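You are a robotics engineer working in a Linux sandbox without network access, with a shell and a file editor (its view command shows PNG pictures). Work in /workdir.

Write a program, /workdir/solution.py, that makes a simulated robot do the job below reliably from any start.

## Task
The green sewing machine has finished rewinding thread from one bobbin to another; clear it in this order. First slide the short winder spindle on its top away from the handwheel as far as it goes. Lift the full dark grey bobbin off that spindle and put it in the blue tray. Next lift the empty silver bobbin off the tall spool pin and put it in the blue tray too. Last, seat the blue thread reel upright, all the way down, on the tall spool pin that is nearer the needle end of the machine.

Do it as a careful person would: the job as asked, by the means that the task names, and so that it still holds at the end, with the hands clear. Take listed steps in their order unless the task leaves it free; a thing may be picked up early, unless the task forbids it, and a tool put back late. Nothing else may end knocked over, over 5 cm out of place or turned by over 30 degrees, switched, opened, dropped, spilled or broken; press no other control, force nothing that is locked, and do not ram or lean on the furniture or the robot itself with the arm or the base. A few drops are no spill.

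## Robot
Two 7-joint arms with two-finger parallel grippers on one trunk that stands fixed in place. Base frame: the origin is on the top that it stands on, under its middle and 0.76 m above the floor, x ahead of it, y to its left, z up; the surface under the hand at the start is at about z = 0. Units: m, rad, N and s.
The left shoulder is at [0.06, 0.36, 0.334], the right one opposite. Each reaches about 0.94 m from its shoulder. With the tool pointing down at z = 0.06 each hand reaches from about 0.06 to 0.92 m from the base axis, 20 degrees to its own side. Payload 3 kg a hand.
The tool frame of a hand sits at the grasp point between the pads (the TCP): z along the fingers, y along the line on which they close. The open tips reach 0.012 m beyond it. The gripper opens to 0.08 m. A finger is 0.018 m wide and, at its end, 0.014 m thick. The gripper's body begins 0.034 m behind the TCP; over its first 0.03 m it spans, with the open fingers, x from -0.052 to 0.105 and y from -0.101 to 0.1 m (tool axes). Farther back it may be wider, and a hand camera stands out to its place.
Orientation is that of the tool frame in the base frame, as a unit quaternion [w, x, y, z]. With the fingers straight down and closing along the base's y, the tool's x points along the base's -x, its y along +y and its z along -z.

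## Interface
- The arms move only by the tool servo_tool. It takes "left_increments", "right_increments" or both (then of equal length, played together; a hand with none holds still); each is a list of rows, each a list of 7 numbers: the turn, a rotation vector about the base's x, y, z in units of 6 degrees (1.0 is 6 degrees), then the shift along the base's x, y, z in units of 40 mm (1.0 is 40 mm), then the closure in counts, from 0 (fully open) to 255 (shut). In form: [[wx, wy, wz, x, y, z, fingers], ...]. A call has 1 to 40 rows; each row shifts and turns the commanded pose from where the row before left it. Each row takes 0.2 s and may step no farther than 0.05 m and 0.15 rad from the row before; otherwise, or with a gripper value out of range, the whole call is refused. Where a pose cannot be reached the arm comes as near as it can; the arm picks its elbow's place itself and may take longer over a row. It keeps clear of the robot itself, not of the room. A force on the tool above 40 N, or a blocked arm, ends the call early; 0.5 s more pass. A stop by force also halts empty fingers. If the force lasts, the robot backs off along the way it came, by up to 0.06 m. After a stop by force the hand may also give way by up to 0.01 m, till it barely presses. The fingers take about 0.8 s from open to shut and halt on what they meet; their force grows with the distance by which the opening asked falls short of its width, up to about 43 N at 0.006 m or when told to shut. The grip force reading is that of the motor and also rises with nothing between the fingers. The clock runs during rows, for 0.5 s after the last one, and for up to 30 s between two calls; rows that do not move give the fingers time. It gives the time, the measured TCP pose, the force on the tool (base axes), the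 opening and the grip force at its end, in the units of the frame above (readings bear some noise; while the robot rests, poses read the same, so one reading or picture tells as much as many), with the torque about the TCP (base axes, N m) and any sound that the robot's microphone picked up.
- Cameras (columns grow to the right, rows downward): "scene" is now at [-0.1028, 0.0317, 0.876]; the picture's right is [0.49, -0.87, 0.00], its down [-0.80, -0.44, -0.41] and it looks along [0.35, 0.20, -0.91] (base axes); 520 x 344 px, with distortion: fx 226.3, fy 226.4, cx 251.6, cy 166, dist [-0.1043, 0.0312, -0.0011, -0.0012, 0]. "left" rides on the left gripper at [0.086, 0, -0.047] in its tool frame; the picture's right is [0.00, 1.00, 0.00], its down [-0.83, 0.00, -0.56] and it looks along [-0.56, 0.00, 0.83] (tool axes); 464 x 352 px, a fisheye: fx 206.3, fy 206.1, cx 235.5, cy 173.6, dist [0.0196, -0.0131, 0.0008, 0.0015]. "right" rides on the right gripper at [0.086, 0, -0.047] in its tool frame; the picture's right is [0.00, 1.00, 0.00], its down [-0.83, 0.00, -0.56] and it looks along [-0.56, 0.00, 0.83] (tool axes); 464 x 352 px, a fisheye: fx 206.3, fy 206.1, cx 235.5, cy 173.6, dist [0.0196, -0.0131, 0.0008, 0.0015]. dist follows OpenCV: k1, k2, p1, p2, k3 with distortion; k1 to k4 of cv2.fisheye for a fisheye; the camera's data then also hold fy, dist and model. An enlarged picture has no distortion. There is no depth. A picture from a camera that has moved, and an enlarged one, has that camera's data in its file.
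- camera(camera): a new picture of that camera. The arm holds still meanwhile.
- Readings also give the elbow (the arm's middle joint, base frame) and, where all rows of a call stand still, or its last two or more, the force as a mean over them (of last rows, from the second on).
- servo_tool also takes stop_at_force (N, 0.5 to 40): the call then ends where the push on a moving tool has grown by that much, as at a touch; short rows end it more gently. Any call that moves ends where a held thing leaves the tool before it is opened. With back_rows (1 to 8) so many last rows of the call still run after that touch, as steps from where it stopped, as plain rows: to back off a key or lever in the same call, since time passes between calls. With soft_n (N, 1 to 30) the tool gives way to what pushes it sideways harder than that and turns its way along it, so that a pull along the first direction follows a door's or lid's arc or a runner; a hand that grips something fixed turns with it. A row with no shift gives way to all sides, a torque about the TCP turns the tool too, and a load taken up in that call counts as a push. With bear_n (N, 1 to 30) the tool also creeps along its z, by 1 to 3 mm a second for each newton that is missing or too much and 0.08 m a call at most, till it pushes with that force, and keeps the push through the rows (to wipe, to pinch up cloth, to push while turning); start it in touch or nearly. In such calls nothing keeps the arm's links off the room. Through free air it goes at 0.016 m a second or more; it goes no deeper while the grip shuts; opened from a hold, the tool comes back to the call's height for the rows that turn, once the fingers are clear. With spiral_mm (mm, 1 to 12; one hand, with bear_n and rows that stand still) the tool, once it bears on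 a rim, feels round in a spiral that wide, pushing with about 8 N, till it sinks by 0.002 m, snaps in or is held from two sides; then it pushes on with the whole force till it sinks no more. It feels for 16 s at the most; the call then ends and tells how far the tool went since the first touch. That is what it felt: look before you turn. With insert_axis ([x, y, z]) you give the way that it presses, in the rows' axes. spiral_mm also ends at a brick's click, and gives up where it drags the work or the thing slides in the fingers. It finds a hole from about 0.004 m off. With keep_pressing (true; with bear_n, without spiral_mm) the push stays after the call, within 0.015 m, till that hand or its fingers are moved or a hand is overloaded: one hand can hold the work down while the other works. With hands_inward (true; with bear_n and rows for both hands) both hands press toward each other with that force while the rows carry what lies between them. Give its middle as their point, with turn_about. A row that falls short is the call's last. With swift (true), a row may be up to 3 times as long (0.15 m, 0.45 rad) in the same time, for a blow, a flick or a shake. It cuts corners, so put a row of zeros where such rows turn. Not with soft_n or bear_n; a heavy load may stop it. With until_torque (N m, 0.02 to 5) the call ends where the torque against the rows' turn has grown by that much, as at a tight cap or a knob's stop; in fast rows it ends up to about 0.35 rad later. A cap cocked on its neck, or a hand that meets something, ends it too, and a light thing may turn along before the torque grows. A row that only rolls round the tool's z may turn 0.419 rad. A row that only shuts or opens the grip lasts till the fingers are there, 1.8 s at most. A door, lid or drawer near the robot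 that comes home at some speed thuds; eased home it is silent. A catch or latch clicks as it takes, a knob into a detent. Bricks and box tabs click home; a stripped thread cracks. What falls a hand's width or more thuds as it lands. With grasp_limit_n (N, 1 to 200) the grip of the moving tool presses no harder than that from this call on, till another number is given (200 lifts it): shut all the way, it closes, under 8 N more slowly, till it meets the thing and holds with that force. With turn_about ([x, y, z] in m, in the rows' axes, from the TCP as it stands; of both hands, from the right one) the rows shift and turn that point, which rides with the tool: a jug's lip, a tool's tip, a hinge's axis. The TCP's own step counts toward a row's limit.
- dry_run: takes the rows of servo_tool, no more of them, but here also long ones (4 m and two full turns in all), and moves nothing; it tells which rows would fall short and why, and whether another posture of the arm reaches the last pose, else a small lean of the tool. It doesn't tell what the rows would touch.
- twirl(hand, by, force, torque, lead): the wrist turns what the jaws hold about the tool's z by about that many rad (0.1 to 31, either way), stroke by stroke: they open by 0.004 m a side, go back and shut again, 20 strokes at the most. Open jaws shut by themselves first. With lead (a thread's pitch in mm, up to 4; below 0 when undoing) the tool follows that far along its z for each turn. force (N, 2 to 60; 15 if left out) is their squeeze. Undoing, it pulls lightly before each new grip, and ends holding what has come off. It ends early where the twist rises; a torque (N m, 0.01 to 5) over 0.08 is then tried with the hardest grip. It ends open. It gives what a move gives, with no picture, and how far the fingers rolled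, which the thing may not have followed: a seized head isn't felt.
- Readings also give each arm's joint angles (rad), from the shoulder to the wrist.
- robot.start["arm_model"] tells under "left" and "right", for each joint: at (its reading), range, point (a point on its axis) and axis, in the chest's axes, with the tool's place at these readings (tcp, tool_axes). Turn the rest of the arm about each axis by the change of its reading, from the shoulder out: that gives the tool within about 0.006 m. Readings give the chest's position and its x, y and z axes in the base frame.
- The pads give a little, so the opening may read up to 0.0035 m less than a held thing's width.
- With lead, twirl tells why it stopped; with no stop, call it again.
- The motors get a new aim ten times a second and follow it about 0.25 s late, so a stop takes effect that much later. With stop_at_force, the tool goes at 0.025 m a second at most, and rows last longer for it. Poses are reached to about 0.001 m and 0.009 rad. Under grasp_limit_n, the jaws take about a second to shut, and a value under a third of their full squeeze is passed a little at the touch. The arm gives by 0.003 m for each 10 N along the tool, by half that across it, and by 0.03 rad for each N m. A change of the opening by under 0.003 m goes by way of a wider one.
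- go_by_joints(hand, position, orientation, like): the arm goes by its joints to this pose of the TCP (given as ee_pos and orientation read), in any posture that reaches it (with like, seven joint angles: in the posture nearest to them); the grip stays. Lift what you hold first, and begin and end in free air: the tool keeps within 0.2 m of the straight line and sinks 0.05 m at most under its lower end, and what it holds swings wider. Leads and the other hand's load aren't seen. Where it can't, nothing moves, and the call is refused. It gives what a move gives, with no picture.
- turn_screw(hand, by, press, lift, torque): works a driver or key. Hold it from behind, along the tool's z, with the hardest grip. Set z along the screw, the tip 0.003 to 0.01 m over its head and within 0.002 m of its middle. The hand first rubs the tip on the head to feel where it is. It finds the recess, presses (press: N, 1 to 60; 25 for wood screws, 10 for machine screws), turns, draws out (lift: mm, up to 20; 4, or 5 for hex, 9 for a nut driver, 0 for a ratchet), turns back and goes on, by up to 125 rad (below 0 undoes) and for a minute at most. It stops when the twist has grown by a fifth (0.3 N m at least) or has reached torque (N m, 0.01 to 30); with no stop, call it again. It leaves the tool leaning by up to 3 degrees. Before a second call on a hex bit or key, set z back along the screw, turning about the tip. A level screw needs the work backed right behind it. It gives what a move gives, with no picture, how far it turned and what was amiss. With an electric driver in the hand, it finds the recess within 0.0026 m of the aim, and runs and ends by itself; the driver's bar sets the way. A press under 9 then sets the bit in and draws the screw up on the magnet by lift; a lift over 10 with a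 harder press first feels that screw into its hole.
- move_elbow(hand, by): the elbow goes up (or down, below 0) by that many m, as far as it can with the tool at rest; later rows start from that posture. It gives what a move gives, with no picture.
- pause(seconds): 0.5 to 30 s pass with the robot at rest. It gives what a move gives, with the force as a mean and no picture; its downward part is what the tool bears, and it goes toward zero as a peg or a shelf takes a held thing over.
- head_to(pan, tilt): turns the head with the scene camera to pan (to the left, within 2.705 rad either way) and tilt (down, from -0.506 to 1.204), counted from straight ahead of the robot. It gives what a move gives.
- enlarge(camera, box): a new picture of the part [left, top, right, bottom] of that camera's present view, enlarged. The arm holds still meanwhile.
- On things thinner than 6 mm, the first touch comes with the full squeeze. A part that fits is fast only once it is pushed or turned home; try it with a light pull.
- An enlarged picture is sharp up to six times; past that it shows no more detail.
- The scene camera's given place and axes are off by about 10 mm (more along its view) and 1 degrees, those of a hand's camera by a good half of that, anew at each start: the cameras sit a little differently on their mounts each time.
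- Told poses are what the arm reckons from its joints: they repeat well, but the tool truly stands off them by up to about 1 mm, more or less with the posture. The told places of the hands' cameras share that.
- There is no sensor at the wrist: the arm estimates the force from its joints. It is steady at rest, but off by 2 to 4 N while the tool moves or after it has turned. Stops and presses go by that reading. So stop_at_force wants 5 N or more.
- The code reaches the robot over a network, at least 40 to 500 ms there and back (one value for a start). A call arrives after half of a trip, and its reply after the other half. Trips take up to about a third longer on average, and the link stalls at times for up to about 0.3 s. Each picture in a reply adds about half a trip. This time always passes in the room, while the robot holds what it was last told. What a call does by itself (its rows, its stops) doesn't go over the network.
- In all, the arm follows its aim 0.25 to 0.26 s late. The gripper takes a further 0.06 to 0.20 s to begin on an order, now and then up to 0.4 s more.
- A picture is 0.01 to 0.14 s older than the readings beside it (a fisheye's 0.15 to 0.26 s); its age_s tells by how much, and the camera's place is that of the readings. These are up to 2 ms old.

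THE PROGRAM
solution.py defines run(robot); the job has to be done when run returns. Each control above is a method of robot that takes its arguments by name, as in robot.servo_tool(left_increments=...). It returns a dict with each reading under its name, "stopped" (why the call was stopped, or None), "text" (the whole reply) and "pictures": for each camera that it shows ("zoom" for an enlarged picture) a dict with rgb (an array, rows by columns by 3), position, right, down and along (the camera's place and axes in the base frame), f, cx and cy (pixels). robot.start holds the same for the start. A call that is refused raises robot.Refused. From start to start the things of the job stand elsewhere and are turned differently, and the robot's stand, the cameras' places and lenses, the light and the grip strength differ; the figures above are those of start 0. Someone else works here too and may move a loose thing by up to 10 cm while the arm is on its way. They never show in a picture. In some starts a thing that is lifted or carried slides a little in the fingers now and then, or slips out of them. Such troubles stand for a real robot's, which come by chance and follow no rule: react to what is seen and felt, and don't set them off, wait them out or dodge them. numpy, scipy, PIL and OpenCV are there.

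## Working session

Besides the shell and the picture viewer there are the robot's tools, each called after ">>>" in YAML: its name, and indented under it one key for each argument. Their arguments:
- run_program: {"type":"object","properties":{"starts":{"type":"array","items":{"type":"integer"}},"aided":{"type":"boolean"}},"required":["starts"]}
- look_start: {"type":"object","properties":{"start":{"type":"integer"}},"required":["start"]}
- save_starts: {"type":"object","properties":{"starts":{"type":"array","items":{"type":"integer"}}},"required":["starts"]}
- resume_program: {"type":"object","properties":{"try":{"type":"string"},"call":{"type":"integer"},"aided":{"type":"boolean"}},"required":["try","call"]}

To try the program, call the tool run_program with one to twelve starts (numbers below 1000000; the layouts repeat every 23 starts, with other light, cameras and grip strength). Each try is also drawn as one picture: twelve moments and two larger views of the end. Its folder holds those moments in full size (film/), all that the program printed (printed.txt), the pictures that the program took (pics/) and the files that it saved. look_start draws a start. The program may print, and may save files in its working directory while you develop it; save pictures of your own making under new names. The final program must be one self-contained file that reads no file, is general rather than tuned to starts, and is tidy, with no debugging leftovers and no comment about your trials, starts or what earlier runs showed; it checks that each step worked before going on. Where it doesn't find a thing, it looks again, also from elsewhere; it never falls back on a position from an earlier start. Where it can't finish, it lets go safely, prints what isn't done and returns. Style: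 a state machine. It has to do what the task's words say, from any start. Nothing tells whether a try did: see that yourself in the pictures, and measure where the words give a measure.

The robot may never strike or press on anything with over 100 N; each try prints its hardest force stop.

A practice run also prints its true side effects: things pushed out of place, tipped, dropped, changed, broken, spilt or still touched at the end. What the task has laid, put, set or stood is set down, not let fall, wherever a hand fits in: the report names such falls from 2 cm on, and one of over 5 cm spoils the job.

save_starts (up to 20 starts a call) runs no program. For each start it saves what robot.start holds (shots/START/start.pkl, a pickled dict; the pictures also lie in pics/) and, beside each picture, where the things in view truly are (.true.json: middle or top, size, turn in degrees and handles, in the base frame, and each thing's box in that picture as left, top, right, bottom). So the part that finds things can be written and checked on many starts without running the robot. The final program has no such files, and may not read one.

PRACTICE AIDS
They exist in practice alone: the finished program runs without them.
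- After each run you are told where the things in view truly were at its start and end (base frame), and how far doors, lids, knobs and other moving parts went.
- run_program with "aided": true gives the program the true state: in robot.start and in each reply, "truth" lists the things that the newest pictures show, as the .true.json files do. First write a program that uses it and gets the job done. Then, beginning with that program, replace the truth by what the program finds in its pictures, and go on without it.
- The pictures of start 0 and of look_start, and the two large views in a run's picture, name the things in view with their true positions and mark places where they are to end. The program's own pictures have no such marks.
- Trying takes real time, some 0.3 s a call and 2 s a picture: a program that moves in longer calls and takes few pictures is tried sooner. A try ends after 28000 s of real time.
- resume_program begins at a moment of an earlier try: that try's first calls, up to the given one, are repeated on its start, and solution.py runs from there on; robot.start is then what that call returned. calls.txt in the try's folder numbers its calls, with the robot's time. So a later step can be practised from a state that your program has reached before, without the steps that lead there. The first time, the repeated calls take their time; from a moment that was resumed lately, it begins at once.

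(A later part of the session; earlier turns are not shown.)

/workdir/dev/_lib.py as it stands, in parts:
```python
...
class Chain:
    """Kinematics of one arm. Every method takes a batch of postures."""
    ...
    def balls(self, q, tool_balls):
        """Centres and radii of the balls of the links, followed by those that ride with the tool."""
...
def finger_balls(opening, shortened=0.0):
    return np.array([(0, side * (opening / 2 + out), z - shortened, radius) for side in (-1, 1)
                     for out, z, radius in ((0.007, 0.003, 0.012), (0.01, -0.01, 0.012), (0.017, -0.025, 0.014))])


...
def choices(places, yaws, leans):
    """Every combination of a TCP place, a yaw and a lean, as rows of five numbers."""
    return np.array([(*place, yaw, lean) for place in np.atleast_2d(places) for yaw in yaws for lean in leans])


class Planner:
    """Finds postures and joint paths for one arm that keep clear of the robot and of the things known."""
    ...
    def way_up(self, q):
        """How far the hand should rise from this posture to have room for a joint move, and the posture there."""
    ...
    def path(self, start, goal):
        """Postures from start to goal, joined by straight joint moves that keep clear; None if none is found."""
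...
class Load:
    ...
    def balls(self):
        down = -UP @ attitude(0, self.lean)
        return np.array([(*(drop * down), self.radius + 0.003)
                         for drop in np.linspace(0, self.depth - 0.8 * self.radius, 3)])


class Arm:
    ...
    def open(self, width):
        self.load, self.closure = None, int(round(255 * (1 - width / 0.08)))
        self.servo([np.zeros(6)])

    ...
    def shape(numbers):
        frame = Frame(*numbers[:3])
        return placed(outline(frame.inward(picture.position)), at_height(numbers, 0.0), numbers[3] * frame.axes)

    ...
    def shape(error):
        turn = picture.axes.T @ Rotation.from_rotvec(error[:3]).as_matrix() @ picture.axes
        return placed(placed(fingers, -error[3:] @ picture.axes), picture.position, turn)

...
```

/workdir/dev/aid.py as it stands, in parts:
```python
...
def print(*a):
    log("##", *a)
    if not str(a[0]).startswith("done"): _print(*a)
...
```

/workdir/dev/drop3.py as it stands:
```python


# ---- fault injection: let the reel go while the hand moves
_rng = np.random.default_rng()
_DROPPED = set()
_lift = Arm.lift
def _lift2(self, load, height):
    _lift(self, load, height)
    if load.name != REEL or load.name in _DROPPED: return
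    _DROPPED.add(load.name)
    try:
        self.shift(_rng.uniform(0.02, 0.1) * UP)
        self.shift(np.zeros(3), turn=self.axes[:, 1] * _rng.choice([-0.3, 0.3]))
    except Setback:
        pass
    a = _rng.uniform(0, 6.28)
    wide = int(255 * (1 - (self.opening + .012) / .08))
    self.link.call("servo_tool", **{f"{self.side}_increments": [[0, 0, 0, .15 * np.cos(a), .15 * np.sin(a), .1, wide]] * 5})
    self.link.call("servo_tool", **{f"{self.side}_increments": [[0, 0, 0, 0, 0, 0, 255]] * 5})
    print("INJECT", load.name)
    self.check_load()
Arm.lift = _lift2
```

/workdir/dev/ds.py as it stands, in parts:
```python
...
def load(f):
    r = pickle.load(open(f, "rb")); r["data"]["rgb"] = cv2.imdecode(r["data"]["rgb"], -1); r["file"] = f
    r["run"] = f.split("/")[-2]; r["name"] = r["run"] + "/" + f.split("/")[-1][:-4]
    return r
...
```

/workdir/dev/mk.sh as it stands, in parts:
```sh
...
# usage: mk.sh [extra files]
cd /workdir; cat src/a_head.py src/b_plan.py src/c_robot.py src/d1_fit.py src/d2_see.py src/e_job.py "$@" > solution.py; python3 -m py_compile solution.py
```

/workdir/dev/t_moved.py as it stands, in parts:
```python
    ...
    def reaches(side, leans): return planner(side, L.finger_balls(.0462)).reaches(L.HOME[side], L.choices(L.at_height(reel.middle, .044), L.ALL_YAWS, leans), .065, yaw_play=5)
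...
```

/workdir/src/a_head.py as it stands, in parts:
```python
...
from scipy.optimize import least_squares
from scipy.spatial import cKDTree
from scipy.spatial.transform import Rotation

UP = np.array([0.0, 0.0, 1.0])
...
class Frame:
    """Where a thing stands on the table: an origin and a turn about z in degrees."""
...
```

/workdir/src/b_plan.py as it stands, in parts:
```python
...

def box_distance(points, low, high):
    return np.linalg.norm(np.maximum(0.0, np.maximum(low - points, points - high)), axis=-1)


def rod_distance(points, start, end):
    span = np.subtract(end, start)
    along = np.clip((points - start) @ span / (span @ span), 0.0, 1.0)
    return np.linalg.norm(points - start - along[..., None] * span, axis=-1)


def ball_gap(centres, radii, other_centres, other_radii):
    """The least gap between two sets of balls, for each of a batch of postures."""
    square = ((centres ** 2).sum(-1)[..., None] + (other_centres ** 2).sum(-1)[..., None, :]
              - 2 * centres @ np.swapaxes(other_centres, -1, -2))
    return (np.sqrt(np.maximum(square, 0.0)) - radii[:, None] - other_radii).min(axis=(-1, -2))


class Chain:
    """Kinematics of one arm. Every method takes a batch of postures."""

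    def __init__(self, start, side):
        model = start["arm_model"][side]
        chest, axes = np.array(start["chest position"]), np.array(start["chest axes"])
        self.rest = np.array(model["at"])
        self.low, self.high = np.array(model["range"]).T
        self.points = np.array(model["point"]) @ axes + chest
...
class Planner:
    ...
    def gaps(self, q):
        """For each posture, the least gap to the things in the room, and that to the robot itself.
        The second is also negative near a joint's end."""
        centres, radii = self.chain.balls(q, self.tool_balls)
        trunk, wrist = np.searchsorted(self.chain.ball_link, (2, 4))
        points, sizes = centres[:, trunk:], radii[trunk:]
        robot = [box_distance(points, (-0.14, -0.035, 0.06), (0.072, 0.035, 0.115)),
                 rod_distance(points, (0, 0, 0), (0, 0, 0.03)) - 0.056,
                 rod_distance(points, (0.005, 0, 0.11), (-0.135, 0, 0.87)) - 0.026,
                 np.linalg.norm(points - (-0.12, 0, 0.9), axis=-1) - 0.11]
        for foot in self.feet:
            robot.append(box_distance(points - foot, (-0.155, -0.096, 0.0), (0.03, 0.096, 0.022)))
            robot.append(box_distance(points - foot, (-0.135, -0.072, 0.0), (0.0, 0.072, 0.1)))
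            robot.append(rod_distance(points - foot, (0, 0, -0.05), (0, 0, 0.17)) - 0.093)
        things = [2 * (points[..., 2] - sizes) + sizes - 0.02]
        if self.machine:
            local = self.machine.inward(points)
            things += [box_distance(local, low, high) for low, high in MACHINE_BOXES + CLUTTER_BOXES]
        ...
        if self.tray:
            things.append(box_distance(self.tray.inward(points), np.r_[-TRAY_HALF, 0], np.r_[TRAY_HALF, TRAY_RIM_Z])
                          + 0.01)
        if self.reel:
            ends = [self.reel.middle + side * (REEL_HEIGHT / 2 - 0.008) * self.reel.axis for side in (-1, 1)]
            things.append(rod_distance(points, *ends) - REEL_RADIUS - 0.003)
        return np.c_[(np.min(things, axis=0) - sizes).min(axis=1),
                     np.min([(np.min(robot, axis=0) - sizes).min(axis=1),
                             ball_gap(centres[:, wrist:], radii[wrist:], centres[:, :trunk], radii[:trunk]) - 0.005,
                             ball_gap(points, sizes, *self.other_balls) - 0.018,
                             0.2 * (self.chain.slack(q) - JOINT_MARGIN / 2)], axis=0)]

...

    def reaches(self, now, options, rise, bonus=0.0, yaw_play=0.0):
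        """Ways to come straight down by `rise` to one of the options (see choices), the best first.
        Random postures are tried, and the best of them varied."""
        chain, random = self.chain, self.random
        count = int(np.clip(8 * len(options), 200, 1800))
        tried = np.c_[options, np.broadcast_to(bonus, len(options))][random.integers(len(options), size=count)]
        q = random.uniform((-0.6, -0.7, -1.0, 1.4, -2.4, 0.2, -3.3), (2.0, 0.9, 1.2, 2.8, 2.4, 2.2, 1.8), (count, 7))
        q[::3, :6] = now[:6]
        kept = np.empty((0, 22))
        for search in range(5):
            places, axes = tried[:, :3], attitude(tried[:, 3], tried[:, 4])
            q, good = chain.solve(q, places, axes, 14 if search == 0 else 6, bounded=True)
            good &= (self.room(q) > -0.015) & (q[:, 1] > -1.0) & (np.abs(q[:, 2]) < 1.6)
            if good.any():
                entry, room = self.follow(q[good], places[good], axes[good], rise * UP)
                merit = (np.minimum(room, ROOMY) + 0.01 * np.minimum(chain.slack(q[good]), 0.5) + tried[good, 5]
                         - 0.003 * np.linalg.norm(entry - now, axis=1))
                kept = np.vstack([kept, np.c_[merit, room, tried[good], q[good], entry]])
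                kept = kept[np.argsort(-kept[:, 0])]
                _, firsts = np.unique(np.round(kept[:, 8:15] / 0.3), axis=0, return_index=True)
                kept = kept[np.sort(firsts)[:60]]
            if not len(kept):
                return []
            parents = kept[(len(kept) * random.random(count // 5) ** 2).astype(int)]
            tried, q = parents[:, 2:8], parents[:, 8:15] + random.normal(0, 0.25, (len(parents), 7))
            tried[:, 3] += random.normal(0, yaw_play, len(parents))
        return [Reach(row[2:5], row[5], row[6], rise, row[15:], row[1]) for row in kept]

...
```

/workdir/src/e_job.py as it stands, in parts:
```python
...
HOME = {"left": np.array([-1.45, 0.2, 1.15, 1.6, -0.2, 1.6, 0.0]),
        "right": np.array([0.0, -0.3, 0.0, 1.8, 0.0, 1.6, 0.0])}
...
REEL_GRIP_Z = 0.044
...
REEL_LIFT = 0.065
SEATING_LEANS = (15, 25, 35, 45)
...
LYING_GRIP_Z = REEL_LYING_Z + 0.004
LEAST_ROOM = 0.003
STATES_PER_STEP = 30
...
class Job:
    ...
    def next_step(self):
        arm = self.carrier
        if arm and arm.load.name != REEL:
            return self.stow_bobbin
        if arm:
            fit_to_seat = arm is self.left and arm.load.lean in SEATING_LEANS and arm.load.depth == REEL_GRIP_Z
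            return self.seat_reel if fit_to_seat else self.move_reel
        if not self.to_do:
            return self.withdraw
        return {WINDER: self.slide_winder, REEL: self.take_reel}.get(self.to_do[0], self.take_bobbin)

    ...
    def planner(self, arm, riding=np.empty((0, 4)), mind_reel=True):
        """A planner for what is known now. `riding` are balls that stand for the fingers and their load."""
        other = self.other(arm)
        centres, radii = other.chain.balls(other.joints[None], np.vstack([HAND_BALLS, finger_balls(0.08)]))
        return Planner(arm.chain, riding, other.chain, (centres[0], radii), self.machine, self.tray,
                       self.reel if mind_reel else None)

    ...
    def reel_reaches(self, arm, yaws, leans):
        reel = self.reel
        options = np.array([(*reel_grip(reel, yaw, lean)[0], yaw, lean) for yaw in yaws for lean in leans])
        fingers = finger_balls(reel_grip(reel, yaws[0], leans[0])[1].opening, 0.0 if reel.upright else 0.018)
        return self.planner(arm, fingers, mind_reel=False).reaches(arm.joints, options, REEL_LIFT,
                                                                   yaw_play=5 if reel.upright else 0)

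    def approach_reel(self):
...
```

```bash
cd /workdir && python3 - <<'EOF'
def edit(p, pairs):
    s=open(p).read()
    for a,b in pairs:
        assert s.count(a)==1,(p,s.count(a),a)
        s=s.replace(a,b)
    open(p,'w').write(s)
edit('src/b_plan.py',[
('bonus=0.0, yaw_play=0.0):','bonus=0.0, play=0.0):'),
('''        Random postures are tried, and the best of them varied."""''','''        Random postures are tried, and the best of them varied, in yaw and lean too by about `play`."""'''),
('''            tried[:, 3] += random.normal(0, yaw_play, len(parents))
''','''            tried[:, 3:5] += random.normal(0, play, (len(parents), 2))
            tried[:, 4] = np.clip(tried[:, 4], options[:, 4].min(), options[:, 4].max())
'''),
('for search in range(5):','for search in range(8 if play else 5):'),
])
edit('src/e_job.py',[
('''        return self.planner(arm, fingers, mind_reel=False).reaches(arm.joints, options, REEL_LIFT,
                                                                   yaw_play=5 if reel.upright else 0)
''','''        planner = self.planner(arm, fingers, mind_reel=False)
        return planner.reaches(arm.joints, options, REEL_LIFT, play=4 if reel.upright else 0)
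'''),
('''            fit_to_seat = arm is self.left and arm.load.lean in SEATING_LEANS and arm.load.depth == REEL_GRIP_Z
            return self.seat_reel if fit_to_seat else self.move_reel
''','''            fit_to_seat = arm.load.depth == REEL_GRIP_Z and min(SEATING_LEANS) <= arm.load.lean <= max(SEATING_LEANS)
            return self.seat_reel if arm is self.left and fit_to_seat else self.move_reel
'''),
('LEAST_ROOM = 0.003','LEAST_ROOM = 0.002'),
])
EOF
sed -i 's/yaw_play=5/play=4/' dev/t_spots.py dev/t_moved.py
cat >> dev/t_spots.py <<'EOF'
EOF
(OPENBLAS_NUM_THREADS=1 python3 dev/t_spots.py .065 > dev/o0 2>&1 & OPENBLAS_NUM_THREADS=1 python3 dev/t_moved.py 5 400 > dev/o1 2>&1; wait); cat dev/o0; echo; cat dev/o1
```

```text
(0.39, 0.302) (0.201, 0.321) ['left room -0.004 yaw -81 lean 57 path False 4s', 'right room 0.003 yaw 134 lean -15 path False 7s']
(0.39, 0.402) (0.233, 0.289) ['left room -0.008 yaw -121 lean 70 path False 3s', 'right room -0.003 yaw 23 lean 2 path False 4s']
(0.39, 0.302) (0.214, 0.273) ['left room 0.002 yaw -114 lean 70 path True 15s', 'right room 0.009 yaw 10 lean 8 path True 9s']
(0.39, 0.352) (0.376, 0.101) ['left room 0.003 yaw -122 lean 59 path True 8s', 'right room -0.011 yaw -25 lean 42 path False 9s']
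(0.39, 0.302) (0.216, 0.33) ['left room -0.007 yaw -89 lean 59 path False 6s', 'right room 0.001 yaw 145 lean -11 path True 9s']
(0.39, 0.352) (0.155, 0.294) ['left room -0.003 yaw -63 lean 55 path False 5s', 'right room -0.003 yaw -64 lean 55 path False 5s']
(0.39, 0.302) (0.176, 0.315) ['left room -0.002 yaw -68 lean 53 path False 5s', 'right room -0.002 yaw -67 lean 51 path False 5s']
(0.39, 0.302) (0.243, 0.238) ['left room 0.007 yaw -137 lean 68 path True 11s', 'right room 0.016 yaw 15 lean -11 path True 14s']
(0.39, 0.302) (0.26, 0.3) ['right room -0.005 yaw 21 lean -6 path False 4s']

2 [0.39, 0.302] [0.256 0.331] [-0.134  0.029] ['no reach', 'no reach', 'no reach']
21 [0.34, 0.402] [0.082 0.017] [-0.258 -0.385] ['no reach', 'no reach', 'no reach']
Counter({'direct/1': 14, 'fetch/1': 10, 'no reach': 2})
```

```bash
cd /workdir && cat > dev/t_speed.py <<'EOF'
import sys, time; sys.path.insert(0,'dev')
from ds import *
import types, cProfile, pstats
src = "".join(open(f"/workdir/src/{n}").read() for n in sorted(os.listdir("/workdir/src")) if n.endswith(".py"))
L = types.ModuleType("L"); sys.modules["L"] = L; exec(src, L.__dict__)
start = pickle.load(open("shots/0/start.pkl", "rb"))
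chains = {s: L.Chain(start, s) for s in ("left", "right")}
machine, tray = L.Frame(.39,.352, 0), L.Frame(.23,.02, -5)
c, r = chains["right"].balls(L.HOME["right"][None], np.vstack([L.HAND_BALLS, L.finger_balls(0.08)]))
p = L.Planner(chains["left"], L.finger_balls(.046), chains["right"], (c[0], r), machine, tray, None)
pr=cProfile.Profile(); pr.enable(); t=time.process_time()
rs=p.reaches(L.HOME["left"], L.choices((.16,.197,.044), L.ALL_YAWS, L.FETCHING_LEANS), .065, play=4)
print(time.process_time()-t, rs[0].room); t=time.process_time()
print(len(p.path(L.HOME["left"], p.way_up(rs[0].entry)[1]) or []), time.process_time()-t)
pr.disable(); pstats.Stats(pr).sort_stats("tottime").print_stats(7)
EOF
OPENBLAS_NUM_THREADS=1 python3 dev/t_speed.py | cut -c1-150 | grep -v "^$"
```

```text
4.328340321000001 0.02498066426717052
4 1.7494760859999996
         275271 function calls (275263 primitive calls) in 6.081 seconds
   Ordered by: internal time
   List reduced from 228 to 7 due to restriction <7>
   ncalls  tottime  percall  cumtime  percall filename:lineno(function)
      838    2.070    0.002    2.197    0.003 <string>:156(ball_gap)
    19432    1.209    0.000    1.209    0.000 {method 'reduce' of 'numpy.ufunc' objects}
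     9637    0.840    0.000    1.676    0.000 <string>:146(box_distance)
      636    0.394    0.001    0.418    0.001 <string>:182(links)
     2514    0.335    0.000    0.578    0.000 <string>:150(rod_distance)
       54    0.242    0.004    0.638    0.012 <string>:198(solve)
```

```bash
cd /workdir && python3 - <<'EOF'
def edit(p, pairs):
    s=open(p).read()
    for a,b in pairs:
        assert s.count(a)==1,(p,s.count(a),a)
        s=s.replace(a,b)
    open(p,'w').write(s)
edit('src/b_plan.py',[
('''def box_distance(points, low, high):
    return np.linalg.norm(np.maximum(0.0, np.maximum(low - points, points - high)), axis=-1)
''','''def length(vectors):
    return np.sqrt(np.einsum("...i,...i", vectors, vectors))


def box_distance(points, low, high):
    return length(points - np.clip(points, low, high))
'''),
('    return np.linalg.norm(points - start - along[..., None] * span, axis=-1)','    return length(points - start - along[..., None] * span)'),
('''    square = ((centres ** 2).sum(-1)[..., None] + (other_centres ** 2).sum(-1)[..., None, :]
              - 2 * centres @ np.swapaxes(other_centres, -1, -2))
    return (np.sqrt(np.maximum(square, 0.0)) - radii[:, None] - other_radii).min(axis=(-1, -2))
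''','''    return np.min([(length(centres - other_centres[..., None, i, :]) - radii).min(axis=-1) - radius
                   for i, radius in enumerate(other_radii)], axis=0)
'''),
('np.linalg.norm(points - (-0.12, 0, 0.9), axis=-1) - 0.11]','length(points - (-0.12, 0, 0.9)) - 0.11]'),
])
EOF
OPENBLAS_NUM_THREADS=1 python3 dev/t_speed.py | cut -c1-150 | grep -v "^$" | head -9
python3 - <<'EOF'
import numpy as np, time
from scipy.spatial.distance import cdist
c=np.random.rand(1800,50,3); r=np.random.rand(50); o=np.random.rand(68,3); ro=np.random.rand(68)
def f0():
    sq=(c**2).sum(-1)[...,None]+(o**2).sum(-1)[...,None,:]-2*c@o.T
    return (np.sqrt(np.maximum(sq,0))-r[:,None]-ro).min(axis=(-1,-2))
def f1():
    return ((cdist(c.reshape(-1,3),o)-ro).min(axis=1).reshape(len(c),-1)-r).min(axis=1)
for f in (f0,f1):
    t=time.process_time(); f(); print(time.process_time()-t)
EOF
```

```text
3.970510567 0.02570795846818505
2 0.9636877780000006
         321902 function calls (321894 primitive calls) in 4.936 seconds
   Ordered by: internal time
   List reduced from 232 to 7 due to restriction <7>
   ncalls  tottime  percall  cumtime  percall filename:lineno(function)
      368    1.305    0.004    2.296    0.006 <string>:160(ball_gap)
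    19136    0.851    0.000    0.851    0.000 {built-in method numpy._core._multiarray_umath.c_einsum}
1.0011495990000001
0.05844247499999988
```

```bash
cd /workdir && python3 - <<'EOF'
def edit(p, pairs):
    s=open(p).read()
    for a,b in pairs:
        assert s.count(a)==1,(p,s.count(a),a)
        s=s.replace(a,b)
    open(p,'w').write(s)
s=open('src/b_plan.py').read()
a=s.index('def ball_gap('); b=s.index('class Chain')
s=s[:a]+'''def balls_distance(points, centres, radii):
    return (cdist(points.reshape(-1, 3), centres) - radii).min(axis=1).reshape(points.shape[:-1])


'''+s[b:]
open('src/b_plan.py','w').write(s)
edit('src/b_plan.py',[
('''        trunk, wrist = np.searchsorted(self.chain.ball_link, (2, 4))
        points, sizes = centres[:, trunk:], radii[trunk:]
''','''        elbow, wrist = np.searchsorted(self.chain.ball_link, (2, 4))
        points, sizes = centres[:, elbow:], radii[elbow:]
        own_shoulder = np.min([length(centres[:, wrist:] - centres[:, i, None]) - radii[i] - 0.005
                               for i in range(elbow)], axis=0)
'''),
('''length(points - (-0.12, 0, 0.9)) - 0.11]
''','''length(points - (-0.12, 0, 0.9)) - 0.11,
                 balls_distance(points, *self.other_balls) - 0.018]
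'''),
('''                             ball_gap(centres[:, wrist:], radii[wrist:], centres[:, :trunk], radii[:trunk]) - 0.005,
                             ball_gap(points, sizes, *self.other_balls) - 0.018,
''','''                             (own_shoulder - radii[wrist:]).min(axis=1),
'''),
])
edit('src/a_head.py',[('from scipy.spatial import cKDTree\n','from scipy.spatial import cKDTree\nfrom scipy.spatial.distance import cdist\n')])
EOF
OPENBLAS_NUM_THREADS=1 python3 dev/t_speed.py | cut -c1-150 | grep -v "^$" | head -3; sed -n '/def gaps/,/def room/p' src/b_plan.py
dev/mk.sh dev/aid.py dev/drop3.py
```

```text
3.2501041280000003 0.025094651746133113
3 0.9563892969999999
         266485 function calls (266477 primitive calls) in 4.208 seconds
    def gaps(self, q):
        """For each posture, the least gap to the things in the room, and that to the robot itself.
        The second is also negative near a joint's end."""
        centres, radii = self.chain.balls(q, self.tool_balls)
        elbow, wrist = np.searchsorted(self.chain.ball_link, (2, 4))
        points, sizes = centres[:, elbow:], radii[elbow:]
        own_shoulder = np.min([length(centres[:, wrist:] - centres[:, i, None]) - radii[i] - 0.005
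                               for i in range(elbow)], axis=0)
        robot = [box_distance(points, (-0.14, -0.035, 0.06), (0.072, 0.035, 0.115)),
                 rod_distance(points, (0, 0, 0), (0, 0, 0.03)) - 0.056,
                 rod_distance(points, (0.005, 0, 0.11), (-0.135, 0, 0.87)) - 0.026,
                 length(points - (-0.12, 0, 0.9)) - 0.11,
                 balls_distance(points, *self.other_balls) - 0.018]
        for foot in self.feet:
            robot.append(box_distance(points - foot, (-0.155, -0.096, 0.0), (0.03, 0.096, 0.022)))
            robot.append(box_distance(points - foot, (-0.135, -0.072, 0.0), (0.0, 0.072, 0.1)))
            robot.append(rod_distance(points - foot, (0, 0, -0.05), (0, 0, 0.17)) - 0.093)
        things = [2 * (points[..., 2] - sizes) + sizes - 0.02]
        if self.machine:
            local = self.machine.inward(points)
            things += [box_distance(local, low, high) for low, high in MACHINE_BOXES + CLUTTER_BOXES]
            things += [rod_distance(local, pin, pin + PIN_TOP_Z * UP) for pin in (NEEDLE_PIN, WHEEL_PIN)]
        else:
            things.append(box_distance(points, *UNSEEN_BOX))
        if self.tray:
            things.append(box_distance(self.tray.inward(points), np.r_[-TRAY_HALF, 0], np.r_[TRAY_HALF, TRAY_RIM_Z])
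                          + 0.01)
        if self.reel:
            ends = [self.reel.middle + side * (REEL_HEIGHT / 2 - 0.008) * self.reel.axis for side in (-1, 1)]
            things.append(rod_distance(points, *ends) - REEL_RADIUS - 0.003)
        return np.c_[(np.min(things, axis=0) - sizes).min(axis=1),
                     np.min([(np.min(robot, axis=0) - sizes).min(axis=1),
                             (own_shoulder - radii[wrist:]).min(axis=1),
                             0.2 * (self.chain.slack(q) - JOINT_MARGIN / 2)], axis=0)]

    def room(self, q):
```

>>> run_program:
  starts: [6,7,13,15,22,12]
  aided: true

```text
start 6: the program ran to its end; ended at 332 s after 203 calls; force stops 0; side effects: none; picture: runs/031_start6/film.png
truly, at the start (base frame, m): bobbin middle [0.362, 0.129, 0.287], turned 0.0 degrees; blue bobbin tray top [0.23, -0.03, 0.003], turned 85.0 degrees; empty bobbin middle [0.39, 0.302, 0.285], turned 0.0 degrees; thread reel middle [0.191, 0.078, 0.028], turned 143.0 degrees; green sewing machine left spool pin top [0.39, 0.302, 0.279], turned -90.0 degrees; green sewing machine carry grip middle [0.368, 0.238, 0.28], turned to -0.0 degrees (shut 0.0, open 90.0); green sewing machine tension dial middle [0.315, 0.333, 0.228], turned to 60.0 degrees (shut 0.0, open 180.0); green sewing machine handwheel middle [0.37, 0.087, 0.218], turned to -0.0 degrees (shut 0.0, open 360.0); green sewing machine stitch length slider middle [0.314, 0.179, 0.223], slid to 0.022 (shut 0.0, open 0.033)
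truly, at the end (base frame, m): green sewing machine bobbin winder middle [0.362, 0.14, 0.278], slid to 0.0 (shut 0.0, open 0.011); bobbin middle [0.245, -0.052, 0.01], turned 86.0 degrees; blue bobbin tray top [0.23, -0.03, 0.003], turned 85.0 degrees; empty bobbin middle [0.236, -0.018, 0.01], turned -4.0 degrees; thread reel middle [0.389, 0.302, 0.307], turned -174.0 degrees; green sewing machine left spool pin top [0.39, 0.302, 0.279], turned -90.0 degrees; lid middle [0.565, 0.59, 0.069], turned -90.0 degrees; green sewing machine presser foot lever middle [0.433, 0.392, 0.151], turned to 69.8 degrees (shut 0.0, open 70.0); thread cone middle [0.485, 0.62, 0.048], turned 0.0 degrees; button jar middle [0.565, 0.59, 0.037], turned -90.0 degrees; green sewing machine tension dial middle [0.316, 0.333, 0.228], turned to 60.0 degrees (shut 0.0, open 180.0); green sewing machine carry grip middle [0.368, 0.238, 0.28], turned to -0.0 degrees (shut 0.0, open 90.0); thread reel middle [0.545, 0.71, 0.028], turned 0.0 degrees
truly, parts that move: green sewing machine carry grip turns from 0 (shut) to 90 (open) degrees: -0 at the start, -0 to -0 on the way, -0 at the end; green sewing machine tension dial turns from 0 (shut) to 180 (open) degrees: 60 at the start, 60 to 60 on the way, 60 at the end; green sewing machine handwheel turns from 0 (shut) to 360 (open) degrees: -0 at the start, -0 to -0 on the way, 0 at the end; green sewing machine stitch length slider slides from 0 (shut) to 33 (open) mm: 22 at the start, 22 to 22 on the way, 22 at the end; green sewing machine presser foot slides from 0 (shut) to 7 (open) mm: 7 at the start, 7 to 7 on the way, 7 at the end; green sewing machine stitch dial turns from 0 (shut) to 250 (open) degrees: 0 at the start, 0 to 0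 on the way, 0 at the end; green sewing machine bobbin cover slides from 0 (shut) to 27 (open) mm: 0 at the start, 0 to 0 on the way, 0 at the end; green sewing machine reverse lever slides from 0 (shut) to 12 (open) mm: -0 at the start, -0 to -0 on the way, -0 at the end
INJECT thread reel
take_reel: the thread reel is no longer between the fingers

start 7: the program ran to its end; ended at 352 s after 200 calls; force stops 0; side effects: none; picture: runs/031_start7/film.png
truly, at the start (base frame, m): bobbin middle [0.362, 0.229, 0.287], turned 0.0 degrees; blue bobbin tray top [0.23, 0.07, 0.003], turned 85.0 degrees; empty bobbin middle [0.39, 0.402, 0.285], turned 0.0 degrees; thread reel middle [0.203, 0.194, 0.028], turned -51.0 degrees; green sewing machine left spool pin top [0.39, 0.402, 0.279], turned -90.0 degrees; green sewing machine handwheel middle [0.37, 0.187, 0.218], turned to -0.0 degrees (shut 0.0, open 360.0); green sewing machine carry grip middle [0.368, 0.338, 0.28], turned to -0.0 degrees (shut 0.0, open 90.0); green sewing machine tension dial middle [0.315, 0.433, 0.228], turned to 60.0 degrees (shut 0.0, open 180.0); green sewing machine stitch length slider middle [0.314, 0.279, 0.223], slid to 0.022 (shut 0.0, open 0.033)
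truly, at the end (base frame, m): green sewing machine bobbin winder middle [0.362, 0.24, 0.278], slid to 0.0 (shut 0.0, open 0.011); bobbin middle [0.246, 0.053, 0.01], turned 105.0 degrees; blue bobbin tray top [0.23, 0.07, 0.003], turned 85.0 degrees; empty bobbin middle [0.238, 0.088, 0.01], turned -23.0 degrees; thread reel middle [0.39, 0.402, 0.307], turned 7.0 degrees; green sewing machine left spool pin top [0.39, 0.402, 0.279], turned -90.0 degrees; green sewing machine presser foot lever middle [0.433, 0.492, 0.151], turned to 69.8 degrees (shut 0.0, open 70.0); green sewing machine carry grip middle [0.368, 0.338, 0.28], turned to -0.0 degrees (shut 0.0, open 90.0); green sewing machine tension dial middle [0.315, 0.433, 0.228], turned to 60.0 degrees (shut 0.0, open 180.0); lid middle [0.565, 0.69, 0.069], turned -90.0 degrees; button jar middle [0.565, 0.69, 0.037], turned -90.0 degrees; thread cone middle [0.485, 0.72, 0.048], turned 0.0 degrees; green sewing machine winder shaft middle [0.362, 0.24, 0.283], turned to 10.7 degrees (shut 0.0, open 360.0); green sewing machine middle [0.367, 0.386, 0.172], turned -90.0 degrees
truly, parts that move: green sewing machine handwheel turns from 0 (shut) to 360 (open) degrees: -0 at the start, -0 to -0 on the way, -0 at the end; green sewing machine carry grip turns from 0 (shut) to 90 (open) degrees: -0 at the start, -0 to -0 on the way, -0 at the end; green sewing machine tension dial turns from 0 (shut) to 180 (open) degrees: 60 at the start, 60 to 60 on the way, 60 at the end; green sewing machine stitch length slider slides from 0 (shut) to 33 (open) mm: 22 at the start, 22 to 22 on the way, 22 at the end; green sewing machine stitch dial turns from 0 (shut) to 250 (open) degrees: 0 at the start, 0 to 0 on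 the way, 0 at the end; green sewing machine reverse lever slides from 0 (shut) to 12 (open) mm: -0 at the start, -0 to -0 on the way, -0 at the end; green sewing machine bobbin cover slides from 0 (shut) to 27 (open) mm: 0 at the start, 0 to 0 on the way, 0 at the end; green sewing machine bobbin winder slides from 0 (shut) to 11 (open) mm: 11 at the start, -0 to 11 on the way, 0 at the end
INJECT thread reel
take_reel: the thread reel is no longer between the fingers

start 13: the program ran to its end; ended at 656 s after 398 calls; force stops 0; side effects: none; picture: runs/031_start13/film.png
truly, at the start (base frame, m): bobbin middle [0.362, 0.179, 0.287], turned 0.0 degrees; blue bobbin tray top [0.23, 0.02, 0.003], turned 85.0 degrees; empty bobbin middle [0.39, 0.352, 0.285], turned 0.0 degrees; thread reel middle [0.108, 0.072, 0.028], turned 113.0 degrees; green sewing machine left spool pin top [0.39, 0.352, 0.279], turned -90.0 degrees; green sewing machine carry grip middle [0.368, 0.288, 0.28], turned to -0.0 degrees (shut 0.0, open 90.0); green sewing machine tension dial middle [0.315, 0.383, 0.228], turned to 60.0 degrees (shut 0.0, open 180.0); green sewing machine stitch length slider middle [0.314, 0.229, 0.223], slid to 0.022 (shut 0.0, open 0.033); green sewing machine handwheel middle [0.37, 0.137, 0.218], turned to -0.0 degrees (shut 0.0, open 360.0); green sewing machine middle [0.367, 0.336, 0.172], turned -90.0 degrees
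truly, at the end (base frame, m): green sewing machine bobbin winder middle [0.362, 0.19, 0.278], slid to 0.0 (shut 0.0, open 0.011); bobbin middle [0.242, 0.0, 0.01], turned 108.0 degrees; blue bobbin tray top [0.225, 0.02, 0.003], turned 83.0 degrees; empty bobbin middle [0.234, 0.036, 0.01], turned -17.0 degrees; thread reel middle [0.34, 0.021, 0.028], turned -29.0 degrees; green sewing machine left spool pin top [0.39, 0.352, 0.279], turned -90.0 degrees; green sewing machine presser foot lever middle [0.433, 0.442, 0.151], turned to 69.9 degrees (shut 0.0, open 70.0); lid middle [0.565, 0.64, 0.069], turned -90.0 degrees; green sewing machine tension dial middle [0.315, 0.383, 0.228], turned to 60.0 degrees (shut 0.0, open 180.0); green sewing machine carry grip middle [0.368, 0.288, 0.28], turned to -0.0 degrees (shut 0.0, open 90.0); thread cone middle [0.485, 0.67, 0.048], turned 0.0 degrees; button jar middle [0.565, 0.64, 0.037], turned -90.0 degrees
truly, parts that move: green sewing machine carry grip turns from 0 (shut) to 90 (open) degrees: -0 at the start, -0 to -0 on the way, -0 at the end; green sewing machine tension dial turns from 0 (shut) to 180 (open) degrees: 60 at the start, 60 to 60 on the way, 60 at the end; green sewing machine stitch length slider slides from 0 (shut) to 33 (open) mm: 22 at the start, 22 to 22 on the way, 22 at the end; green sewing machine handwheel turns from 0 (shut) to 360 (open) degrees: -0 at the start, -0 to -0 on the way, 0 at the end; green sewing machine stitch dial turns from 0 (shut) to 250 (open) degrees: 0 at the start, 0 to 0 on the way, 0 at the end; green sewing machine reverse lever slides from 0 (shut) to 12 (open) mm: -0 at the start, -0 to -0 on the way, -0 at the end; green sewing machine bobbin cover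 slides from 0 (shut) to 27 (open) mm: 0 at the start, 0 to 0 on the way, 0 at the end; green sewing machine bobbin winder slides from 0 (shut) to 11 (open) mm: 11 at the start, -0 to 11 on the way, 0 at the end
INJECT thread reel
take_reel: the thread reel is no longer between the fingers
seat_reel: the reel and the pin are not both made out
survey: the thread reel is no longer between the fingers
not done: seat the thread reel on its spool pin

start 15: the program ran to its end; ended at 405 s after 219 calls; force stops 0; side effects: bobbin tray was pushed out of place; picture: runs/031_start15/film.png
truly, at the start (base frame, m): bobbin middle [0.362, 0.179, 0.287], turned 0.0 degrees; blue bobbin tray top [0.23, 0.02, 0.003], turned 85.0 degrees; empty bobbin middle [0.39, 0.352, 0.285], turned 0.0 degrees; thread reel middle [0.16, 0.197, 0.028], turned 45.0 degrees; green sewing machine left spool pin top [0.39, 0.352, 0.279], turned -90.0 degrees; green sewing machine carry grip middle [0.368, 0.288, 0.28], turned to -0.0 degrees (shut 0.0, open 90.0); green sewing machine handwheel middle [0.37, 0.137, 0.218], turned to -0.0 degrees (shut 0.0, open 360.0); green sewing machine tension dial middle [0.315, 0.383, 0.228], turned to 60.0 degrees (shut 0.0, open 180.0); green sewing machine stitch length slider middle [0.314, 0.229, 0.223], slid to 0.022 (shut 0.0, open 0.033); green sewing machine presser foot lever middle [0.433, 0.442, 0.151], turned to 70.0 degrees (shut 0.0, open 70.0)
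truly, at the end (base frame, m): bobbin middle [0.248, -0.051, 0.01], turned 67.0 degrees; blue bobbin tray top [0.239, -0.034, 0.003], turned 66.0 degrees; empty bobbin middle [0.249, -0.01, 0.01], turned -50.0 degrees; thread reel middle [0.389, 0.352, 0.307], turned -102.0 degrees; green sewing machine left spool pin top [0.39, 0.352, 0.279], turned -90.0 degrees; green sewing machine presser foot lever middle [0.433, 0.442, 0.151], turned to 69.8 degrees (shut 0.0, open 70.0); lid middle [0.565, 0.64, 0.069], turned -90.0 degrees; green sewing machine tension dial middle [0.316, 0.383, 0.228], turned to 60.0 degrees (shut 0.0, open 180.0); green sewing machine carry grip middle [0.368, 0.287, 0.28], turned to -0.0 degrees (shut 0.0, open 90.0); thread cone middle [0.485, 0.67, 0.048], turned 0.0 degrees; button jar middle [0.565, 0.64, 0.037], turned -90.0 degrees; green sewing machine presser foot middle [0.36, 0.444, 0.111], slid to 0.007 (shut 0.0, open 0.007)
truly, parts that move: green sewing machine carry grip turns from 0 (shut) to 90 (open) degrees: -0 at the start, -0 to -0 on the way, -0 at the end; green sewing machine handwheel turns from 0 (shut) to 360 (open) degrees: -0 at the start, -0 to -0 on the way, -0 at the end; green sewing machine tension dial turns from 0 (shut) to 180 (open) degrees: 60 at the start, 60 to 60 on the way, 60 at the end; green sewing machine stitch length slider slides from 0 (shut) to 33 (open) mm: 22 at the start, 22 to 22 on the way, 22 at the end; green sewing machine presser foot lever turns from 0 (shut) to 70 (open) degrees: 70 at the start, 69.8 to 70 on the way, 69.8 at the end; green sewing machine presser foot slides from 0 (shut) to 7 (open) mm: 7 at the start, 7 to 7 on the way, 7 at the end; green sewing machine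 stitch dial turns from 0 (shut) to 250 (open) degrees: 0 at the start, 0 to 0 on the way, 0 at the end; green sewing machine bobbin cover slides from 0 (shut) to 27 (open) mm: 0 at the start, 0 to 0 on the way, 0 at the end
INJECT thread reel
take_reel: the thread reel is no longer between the fingers

start 22: the program ran to its end; ended at 500 s after 321 calls; force stops 0; side effects: reel blue was dropped, not set down; picture: runs/031_start22/film.png
truly, at the start (base frame, m): bobbin middle [0.362, 0.179, 0.287], turned 0.0 degrees; blue bobbin tray top [0.23, 0.02, 0.003], turned 85.0 degrees; empty bobbin middle [0.39, 0.352, 0.285], turned 0.0 degrees; thread reel middle [0.137, 0.172, 0.028], turned -7.0 degrees; green sewing machine left spool pin top [0.39, 0.352, 0.279], turned -90.0 degrees; green sewing machine handwheel middle [0.37, 0.137, 0.218], turned to -0.0 degrees (shut 0.0, open 360.0); green sewing machine carry grip middle [0.368, 0.288, 0.28], turned to -0.0 degrees (shut 0.0, open 90.0); green sewing machine tension dial middle [0.315, 0.383, 0.228], turned to 60.0 degrees (shut 0.0, open 180.0); green sewing machine stitch length slider middle [0.314, 0.229, 0.223], slid to 0.022 (shut 0.0, open 0.033)
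truly, at the end (base frame, m): green sewing machine bobbin winder middle [0.362, 0.19, 0.278], slid to 0.0 (shut 0.0, open 0.011); bobbin middle [0.249, -0.004, 0.01], turned 81.0 degrees; blue bobbin tray top [0.233, 0.015, 0.003], turned 80.0 degrees; empty bobbin middle [0.239, 0.034, 0.01], turned -39.0 degrees; thread reel middle [0.417, -0.028, 0.017], turned -32.0 degrees; green sewing machine left spool pin top [0.39, 0.352, 0.279], turned -90.0 degrees; green sewing machine presser foot lever middle [0.433, 0.442, 0.151], turned to 69.9 degrees (shut 0.0, open 70.0); lid middle [0.565, 0.64, 0.069], turned -90.0 degrees; green sewing machine tension dial middle [0.315, 0.383, 0.228], turned to 60.0 degrees (shut 0.0, open 180.0); green sewing machine carry grip middle [0.368, 0.288, 0.28], turned to -0.0 degrees (shut 0.0, open 90.0); thread cone middle [0.485, 0.67, 0.048], turned 0.0 degrees; button jar middle [0.565, 0.64, 0.037], turned -90.0 degrees
truly, parts that move: green sewing machine handwheel turns from 0 (shut) to 360 (open) degrees: -0 at the start, -0 to -0 on the way, -0 at the end; green sewing machine carry grip turns from 0 (shut) to 90 (open) degrees: -0 at the start, -0 to -0 on the way, -0 at the end; green sewing machine tension dial turns from 0 (shut) to 180 (open) degrees: 60 at the start, 60 to 60 on the way, 60 at the end; green sewing machine stitch length slider slides from 0 (shut) to 33 (open) mm: 22 at the start, 22 to 22 on the way, 22 at the end; green sewing machine stitch dial turns from 0 (shut) to 250 (open) degrees: 0 at the start, 0 to 0 on the way, 0 at the end; green sewing machine reverse lever slides from 0 (shut) to 12 (open) mm: -0 at the start, -0 to -0 on the way, -0 at the end; green sewing machine bobbin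 cover slides from 0 (shut) to 27 (open) mm: 0 at the start, 0 to 0 on the way, 0 at the end; green sewing machine bobbin winder slides from 0 (shut) to 11 (open) mm: 11 at the start, -0 to 11 on the way, 0 at the end
INJECT thread reel
take_reel: the thread reel is no longer between the fingers
seat_reel: the thread reel is no longer between the fingers
take_reel: the reel is no longer where it was
take_reel: the reel is no longer where it was
take_reel: the reel is no longer where it was
take_reel: the reel is no longer where it was
not done: seat the thread reel on its spool pin

start 12: the program ran to its end; ended at 398 s after 199 calls; force stops 0; side effects: none; picture: runs/031_start12/film.png
truly, at the start (base frame, m): bobbin middle [0.362, 0.179, 0.287], turned 0.0 degrees; blue bobbin tray top [0.23, 0.02, 0.003], turned 85.0 degrees; empty bobbin middle [0.39, 0.352, 0.285], turned 0.0 degrees; thread reel middle [0.112, 0.205, 0.028], turned 21.0 degrees; green sewing machine left spool pin top [0.39, 0.352, 0.279], turned -90.0 degrees; green sewing machine carry grip middle [0.368, 0.288, 0.28], turned to -0.0 degrees (shut 0.0, open 90.0); green sewing machine tension dial middle [0.315, 0.383, 0.228], turned to 60.0 degrees (shut 0.0, open 180.0); green sewing machine stitch length slider middle [0.314, 0.229, 0.223], slid to 0.022 (shut 0.0, open 0.033); green sewing machine handwheel middle [0.37, 0.137, 0.218], turned to -0.0 degrees (shut 0.0, open 360.0); green sewing machine middle [0.367, 0.336, 0.172], turned -90.0 degrees
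truly, at the end (base frame, m): bobbin middle [0.248, 0.001, 0.01], turned 85.0 degrees; blue bobbin tray top [0.23, 0.02, 0.003], turned 85.0 degrees; empty bobbin middle [0.237, 0.04, 0.01], turned -34.0 degrees; thread reel middle [0.389, 0.352, 0.307], turned 33.0 degrees; green sewing machine left spool pin top [0.39, 0.352, 0.279], turned -90.0 degrees; green sewing machine presser foot lever middle [0.433, 0.442, 0.151], turned to 69.8 degrees (shut 0.0, open 70.0); lid middle [0.565, 0.64, 0.069], turned -90.0 degrees; green sewing machine tension dial middle [0.315, 0.383, 0.228], turned to 60.0 degrees (shut 0.0, open 180.0); green sewing machine carry grip middle [0.368, 0.288, 0.28], turned to -0.0 degrees (shut 0.0, open 90.0); thread cone middle [0.485, 0.67, 0.048], turned 0.0 degrees; button jar middle [0.565, 0.64, 0.037], turned -90.0 degrees; green sewing machine presser foot middle [0.36, 0.444, 0.111], slid to 0.007 (shut 0.0, open 0.007)
truly, parts that move: green sewing machine carry grip turns from 0 (shut) to 90 (open) degrees: -0 at the start, -0 to -0 on the way, -0 at the end; green sewing machine tension dial turns from 0 (shut) to 180 (open) degrees: 60 at the start, 60 to 60 on the way, 60 at the end; green sewing machine stitch length slider slides from 0 (shut) to 33 (open) mm: 22 at the start, 22 to 22 on the way, 22 at the end; green sewing machine handwheel turns from 0 (shut) to 360 (open) degrees: -0 at the start, -0 to -0 on the way, 0 at the end; green sewing machine presser foot slides from 0 (shut) to 7 (open) mm: 7 at the start, 7 to 7 on the way, 7 at the end; green sewing machine stitch dial turns from 0 (shut) to 250 (open) degrees: 0 at the start, 0 to 0 on the way, 0 at the end; green sewing machine reverse lever slides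 from 0 (shut) to 12 (open) mm: -0 at the start, -0 to -0 on the way, -0 at the end; green sewing machine bobbin cover slides from 0 (shut) to 27 (open) mm: 0 at the start, 0 to 0 on the way, 0 at the end
INJECT thread reel
take_reel: the thread reel is no longer between the fingers
```

```bash
cd /workdir && grep -v "find_deck\|find_machine\|mount_err\|find_bobbin\|tray_contents\|find_felt" runs/031_start15/log.txt | sed -n '8,200p' | cut -c1-170 | awk '!/approach left \[0\.[34][0-9]* +0\.[23][0-9]* +0\.4[46]/'
```

```text
  [43.1] approach left [0.3596 0.183  0.298 ] yaw -90 lean 40.0 room 0.036 [ 0.26 -0.41  0.49  2.35 -0.34  1.61 -0.84]
    servo_tool t 59.9 at [0.3623, 0.1897, 0.299] F [-0.3, -1.5, -0.4] w 0.0197 stopped touch {'heard': 'click'}
## done: slide the winder spindle to its stop
[59.9] call 37 lift_bobbin w0.0197/0.0799
[65.5] call 38 stow_bobbin w0.0197/0.0799
  [71.3] approach left [ 0.2239 -0.0352  0.15  ] yaw -95 lean 40.0 room 0.055 [ 0.73  0.36  0.57  2.14 -0.41  1.4  -0.11]
    p11 find_tray -> (0.2291 0.0203 -4.9) [0.98] 0.8s
    p11 find_reel -> None [0.34, 0.59] 1.2s
  [81.0] approach left [0.2454 0.0009 0.02  ] yaw -5 lean 40.0 room 0.031 [0.48 0.43 0.42 2.37 0.4  0.92 0.49]
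    p13 find_tray -> (0.2299 0.0195 -5.0) [1.0] 0.3s
    servo_tool t 86.9 at [0.2462, 0.0001, 0.0216] F [0.4, 0.1, 1.9] w 0.0197 stopped touch {}
  [97.4] approach left [ 0.2434 -0.0328  0.15  ] yaw -75 lean 40.0 room 0.088 [ 0.69  0.39  0.5   2.08 -0.24  1.43  0.04]
    p14 find_tray -> (0.2293 0.0194 -5.5) [0.98] 0.7s
## done: put the full bobbin in the tray
[97.4] call 58 take_bobbin w0.0257/0.0799
  [106.7] approach left [0.3889 0.3503 0.296 ] yaw -0 lean 40.0 room 0.015 [ 0.13 -0.23 -0.1   2.19 -0.    1.88  0.03]
[119.8] call 71 lift_bobbin w0.0192/0.0799
[124.1] call 72 stow_bobbin w0.0192/0.0799
  [131.0] approach left [ 0.2431 -0.0338  0.15  ] yaw -75 lean 40.0 room 0.085 [ 0.74  0.39  0.45  2.08 -0.23  1.43  0.02]
    p18 find_tray -> (0.2295 0.0199 -4.9) [1.0] 0.7s
    p18 find_reel -> [0.1619 0.1904 0.0126] [-0.359  0.933  0.   ] [0.6, 0.67] 1.7s
  [138.8] approach left [0.235  0.0375 0.02  ] yaw -35 lean 40.0 room 0.022 [0.6  0.41 0.36 2.36 0.1  1.06 0.28]
    p20 find_tray -> (0.2299 0.0195 -5.1) [1.0] 0.2s
    servo_tool t 144.7 at [0.2352, 0.037, 0.0211] F [1.1, -0.9, 0.2] w 0.0192 stopped touch {}
  [152.2] approach left [ 0.2438 -0.0332  0.15  ] yaw -75 lean 40.0 room 0.086 [ 0.74  0.39  0.45  2.08 -0.22  1.43  0.03]
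    p21 find_tray -> (0.2296 0.0195 -5.1) [1.0] 0.8s
## done: put the empty bobbin in the tray
[152.2] call 92 take_reel w0.0264/0.0799
    p24 find_reel -> [0.1608 0.1982 0.028 ] [0. 0. 1.] [1.0] 0.4s
  [176.9] approach left [0.1608 0.1982 0.044 ] yaw -91 lean 45.0 room 0.025 [-0.55  0.41  1.64  2.85 -0.66  1.28  0.2 ]
    p25 find_reel -> None [0.12] 0.5s
    p27 find_reel -> [0.0843 0.2236 0.028 ] [0. 0. 1.] [0.84] 0.4s
  [210.4] approach left [0.0843 0.2236 0.044 ] yaw -69 lean 61.72563507633979 room 0.025 [-0.27  0.67  1.3   2.8  -0.47  1.43  0.58]
    p28 find_reel -> [0.0842 0.2238 0.028 ] [0. 0. 1.] [1.0] 0.5s
    p29 find_reel -> [0.0843 0.2239 0.028 ] [0. 0. 1.] [1.0] 0.7s
    servo_tool t 229.9 at [0.0766, 0.2441, 0.2038] F [-0.1, -0.9, -1.0] w 0.0391 stopped None {'left hand out of reach, approached as far as the arm can': "row 5 (row 5: 
## INJECT thread reel
## take_reel: the thread reel is no longer between the fingers
[232.1] call 130 regroup w0.0/0.0799
[238.0] call 133 survey w0.0101/0.0799
    p32 reel_height_on_pin -> None [0.19, 0.21, 0.15, 0.15, 0.15] 0.8s
    p33 find_tray -> (0.2291 0.0194 -5.5) [1.0] 0.4s
    p34 find_reel -> [0.05   0.1882 0.0133] [-0.256  0.967  0.   ] [0.33, 1.0] 0.9s
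[258.1] call 148 take_reel w0.0101/0.0799
    p36 find_reel -> [0.0502 0.1882 0.0133] [-0.257  0.966  0.   ] [0.34, 1.0] 0.8s
  [278.8] approach right [0.0543 0.1727 0.0175] yaw 105 lean -20.0 room 0.016 [ 0.89  0.5   0.5   2.36 -1.09  0.07  0.56]
    p38 find_reel -> [0.0512 0.1857 0.0145] [-0.264  0.965  0.   ] [0.24, 0.97] 0.8s
    p39 find_reel -> [0.0517 0.183  0.0152] [-0.266  0.964  0.   ] [0.17, 0.84] 1.1s
[297.0] call 167 move_reel w0.0101/0.0264
  [309.9] approach right [ 0.34  -0.02   0.044] yaw 130 lean 70.0 room 0.003 [ 1.04  0.55  0.21  2.15 -1.01  1.55 -0.33]
    servo_tool t 315.2 at [0.3392, -0.0207, 0.0481] F [2.3, -0.9, -0.3] w 0.0264 stopped touch {}
    servo_tool t 316.7 at [0.3391, -0.0206, 0.0481] F [-2.5, 0.1, 0.7] w 0.0264 stopped touch {}
    servo_tool t 318.1 at [0.3391, -0.0206, 0.0481] F [-0.9, -0.7, 0.7] w 0.0264 stopped touch {}
[322.0] call 178 take_reel w0.0101/0.0463
    p41 find_reel -> [ 0.342  -0.0258  0.028 ] [0. 0. 1.] [0.99] 0.4s
  [344.8] approach left [ 0.342  -0.0258  0.044 ] yaw -60 lean 25.0 room 0.039 [-0.06  0.73  1.07  2.1  -0.67  1.26  0.39]
    p42 find_reel -> [ 0.342  -0.0241  0.028 ] [0. 0. 1.] [0.95] 0.5s
    p43 find_reel -> [ 0.3421 -0.0239  0.028 ] [0. 0. 1.] [0.92] 0.4s
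[358.7] call 197 seat_reel w0.0278/0.0463
  [366.8] approach left [0.3886 0.3505 0.323 ] yaw -0 lean 25.0 room 0.017 [-0.25 -0.44  0.23  2.25  0.07  1.75 -0.07]
    p45 find_held_reel -> [0.4239 0.3501 0.3899] [0.006 0.011 1.   ] [0.94, 0.97] 1.7s
    servo_tool t 377.8 at [0.3897, 0.3517, 0.3868] F [0.1, 0.6, -0.6] w 0.0278 stopped touch {}
    servo_tool t 391.3 at [0.39, 0.3516, 0.3231] F [-0.2, 0.6, 1.1] w 0.0278 stopped stopped in row 3 (left hand): it sank and bears again, or is held from two sides; the
[395.2] call 212 press_reel_home w0.0458/0.0463
  [399.7] approach left [0.3886 0.3505 0.323 ] yaw -0 lean 34.0 room 0.019 [-0.24 -0.33  0.23  2.17  0.05  1.89 -0.05]
    p46 reel_height_on_pin -> 0.00012528785964437822 [1.0, 0.54, 0.5, 0.27, 0.21] 0.8s
## done: seat the thread reel on its spool pin
[399.7] call 217 withdraw w0.0458/0.0463
```

```bash
cd /workdir && python3 - <<'EOF'
import sys; sys.path.insert(0,'dev')
from ds import *
for run in ("031_start15","031_start13","031_start22"):
    prev=None
    for f in sorted(glob.glob(f"runs/{run}/p*.pkl")):
        r=pickle.load(open(f,"rb")); t=r["truth"].get("blue bobbin tray") or r["truth"].get("bobbin tray")
        c=(t.get("top") or t.get("centre"), t["yaw"]) if t else None
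        if c!=prev: print(run, f.split("/")[-1], r["readings"]["t"], c)
        prev=c
EOF
grep -n "" runs/031_start15/calls.txt | sed -n 167,180p | cut -d: -f2 | tr '\n' ';'; ls runs/031_start15/film
```

```text
031_start15 p001_look_for_machine.pkl 8.5 ([0.23, 0.02, 0.003], 85.0)
031_start15 p040_table_views.pkl 329.8 ([0.239, -0.034, 0.003], 66.0)
031_start13 p001_look_for_machine.pkl 7.4 ([0.23, 0.02, 0.003], 85.0)
031_start13 p084_table_views.pkl 604.9 ([0.225, 0.02, 0.003], 83.0)
031_start22 p001_look_for_machine.pkl 8.1 ([0.23, 0.02, 0.003], 85.0)
031_start22 p041_table_views.pkl 271.0 ([0.233, 0.015, 0.003], 80.0)
167 297.0 s servo_tool;168 304.8 s go_by_joints;169 306.6 s go_by_joints;170 308.2 s go_by_joints;171 308.6 s dry_run;172 309.9 s servo_tool;173 311.8 s servo_tool;174 315.2 s servo_tool;175 316.7 s servo_tool;176 318.1 s servo_tool;177 319.3 s servo_tool;178 322.0 s servo_tool;179 324.4 s go_by_joints;180 326.1 s go_by_joints;00_0s.png
01_20s.png
02_46s.png
03_65s.png
04_88s.png
05_112s.png
06_145s.png
07_180s.png
08_226s.png
09_263s.png
10_326s.png
11_405s.png
```

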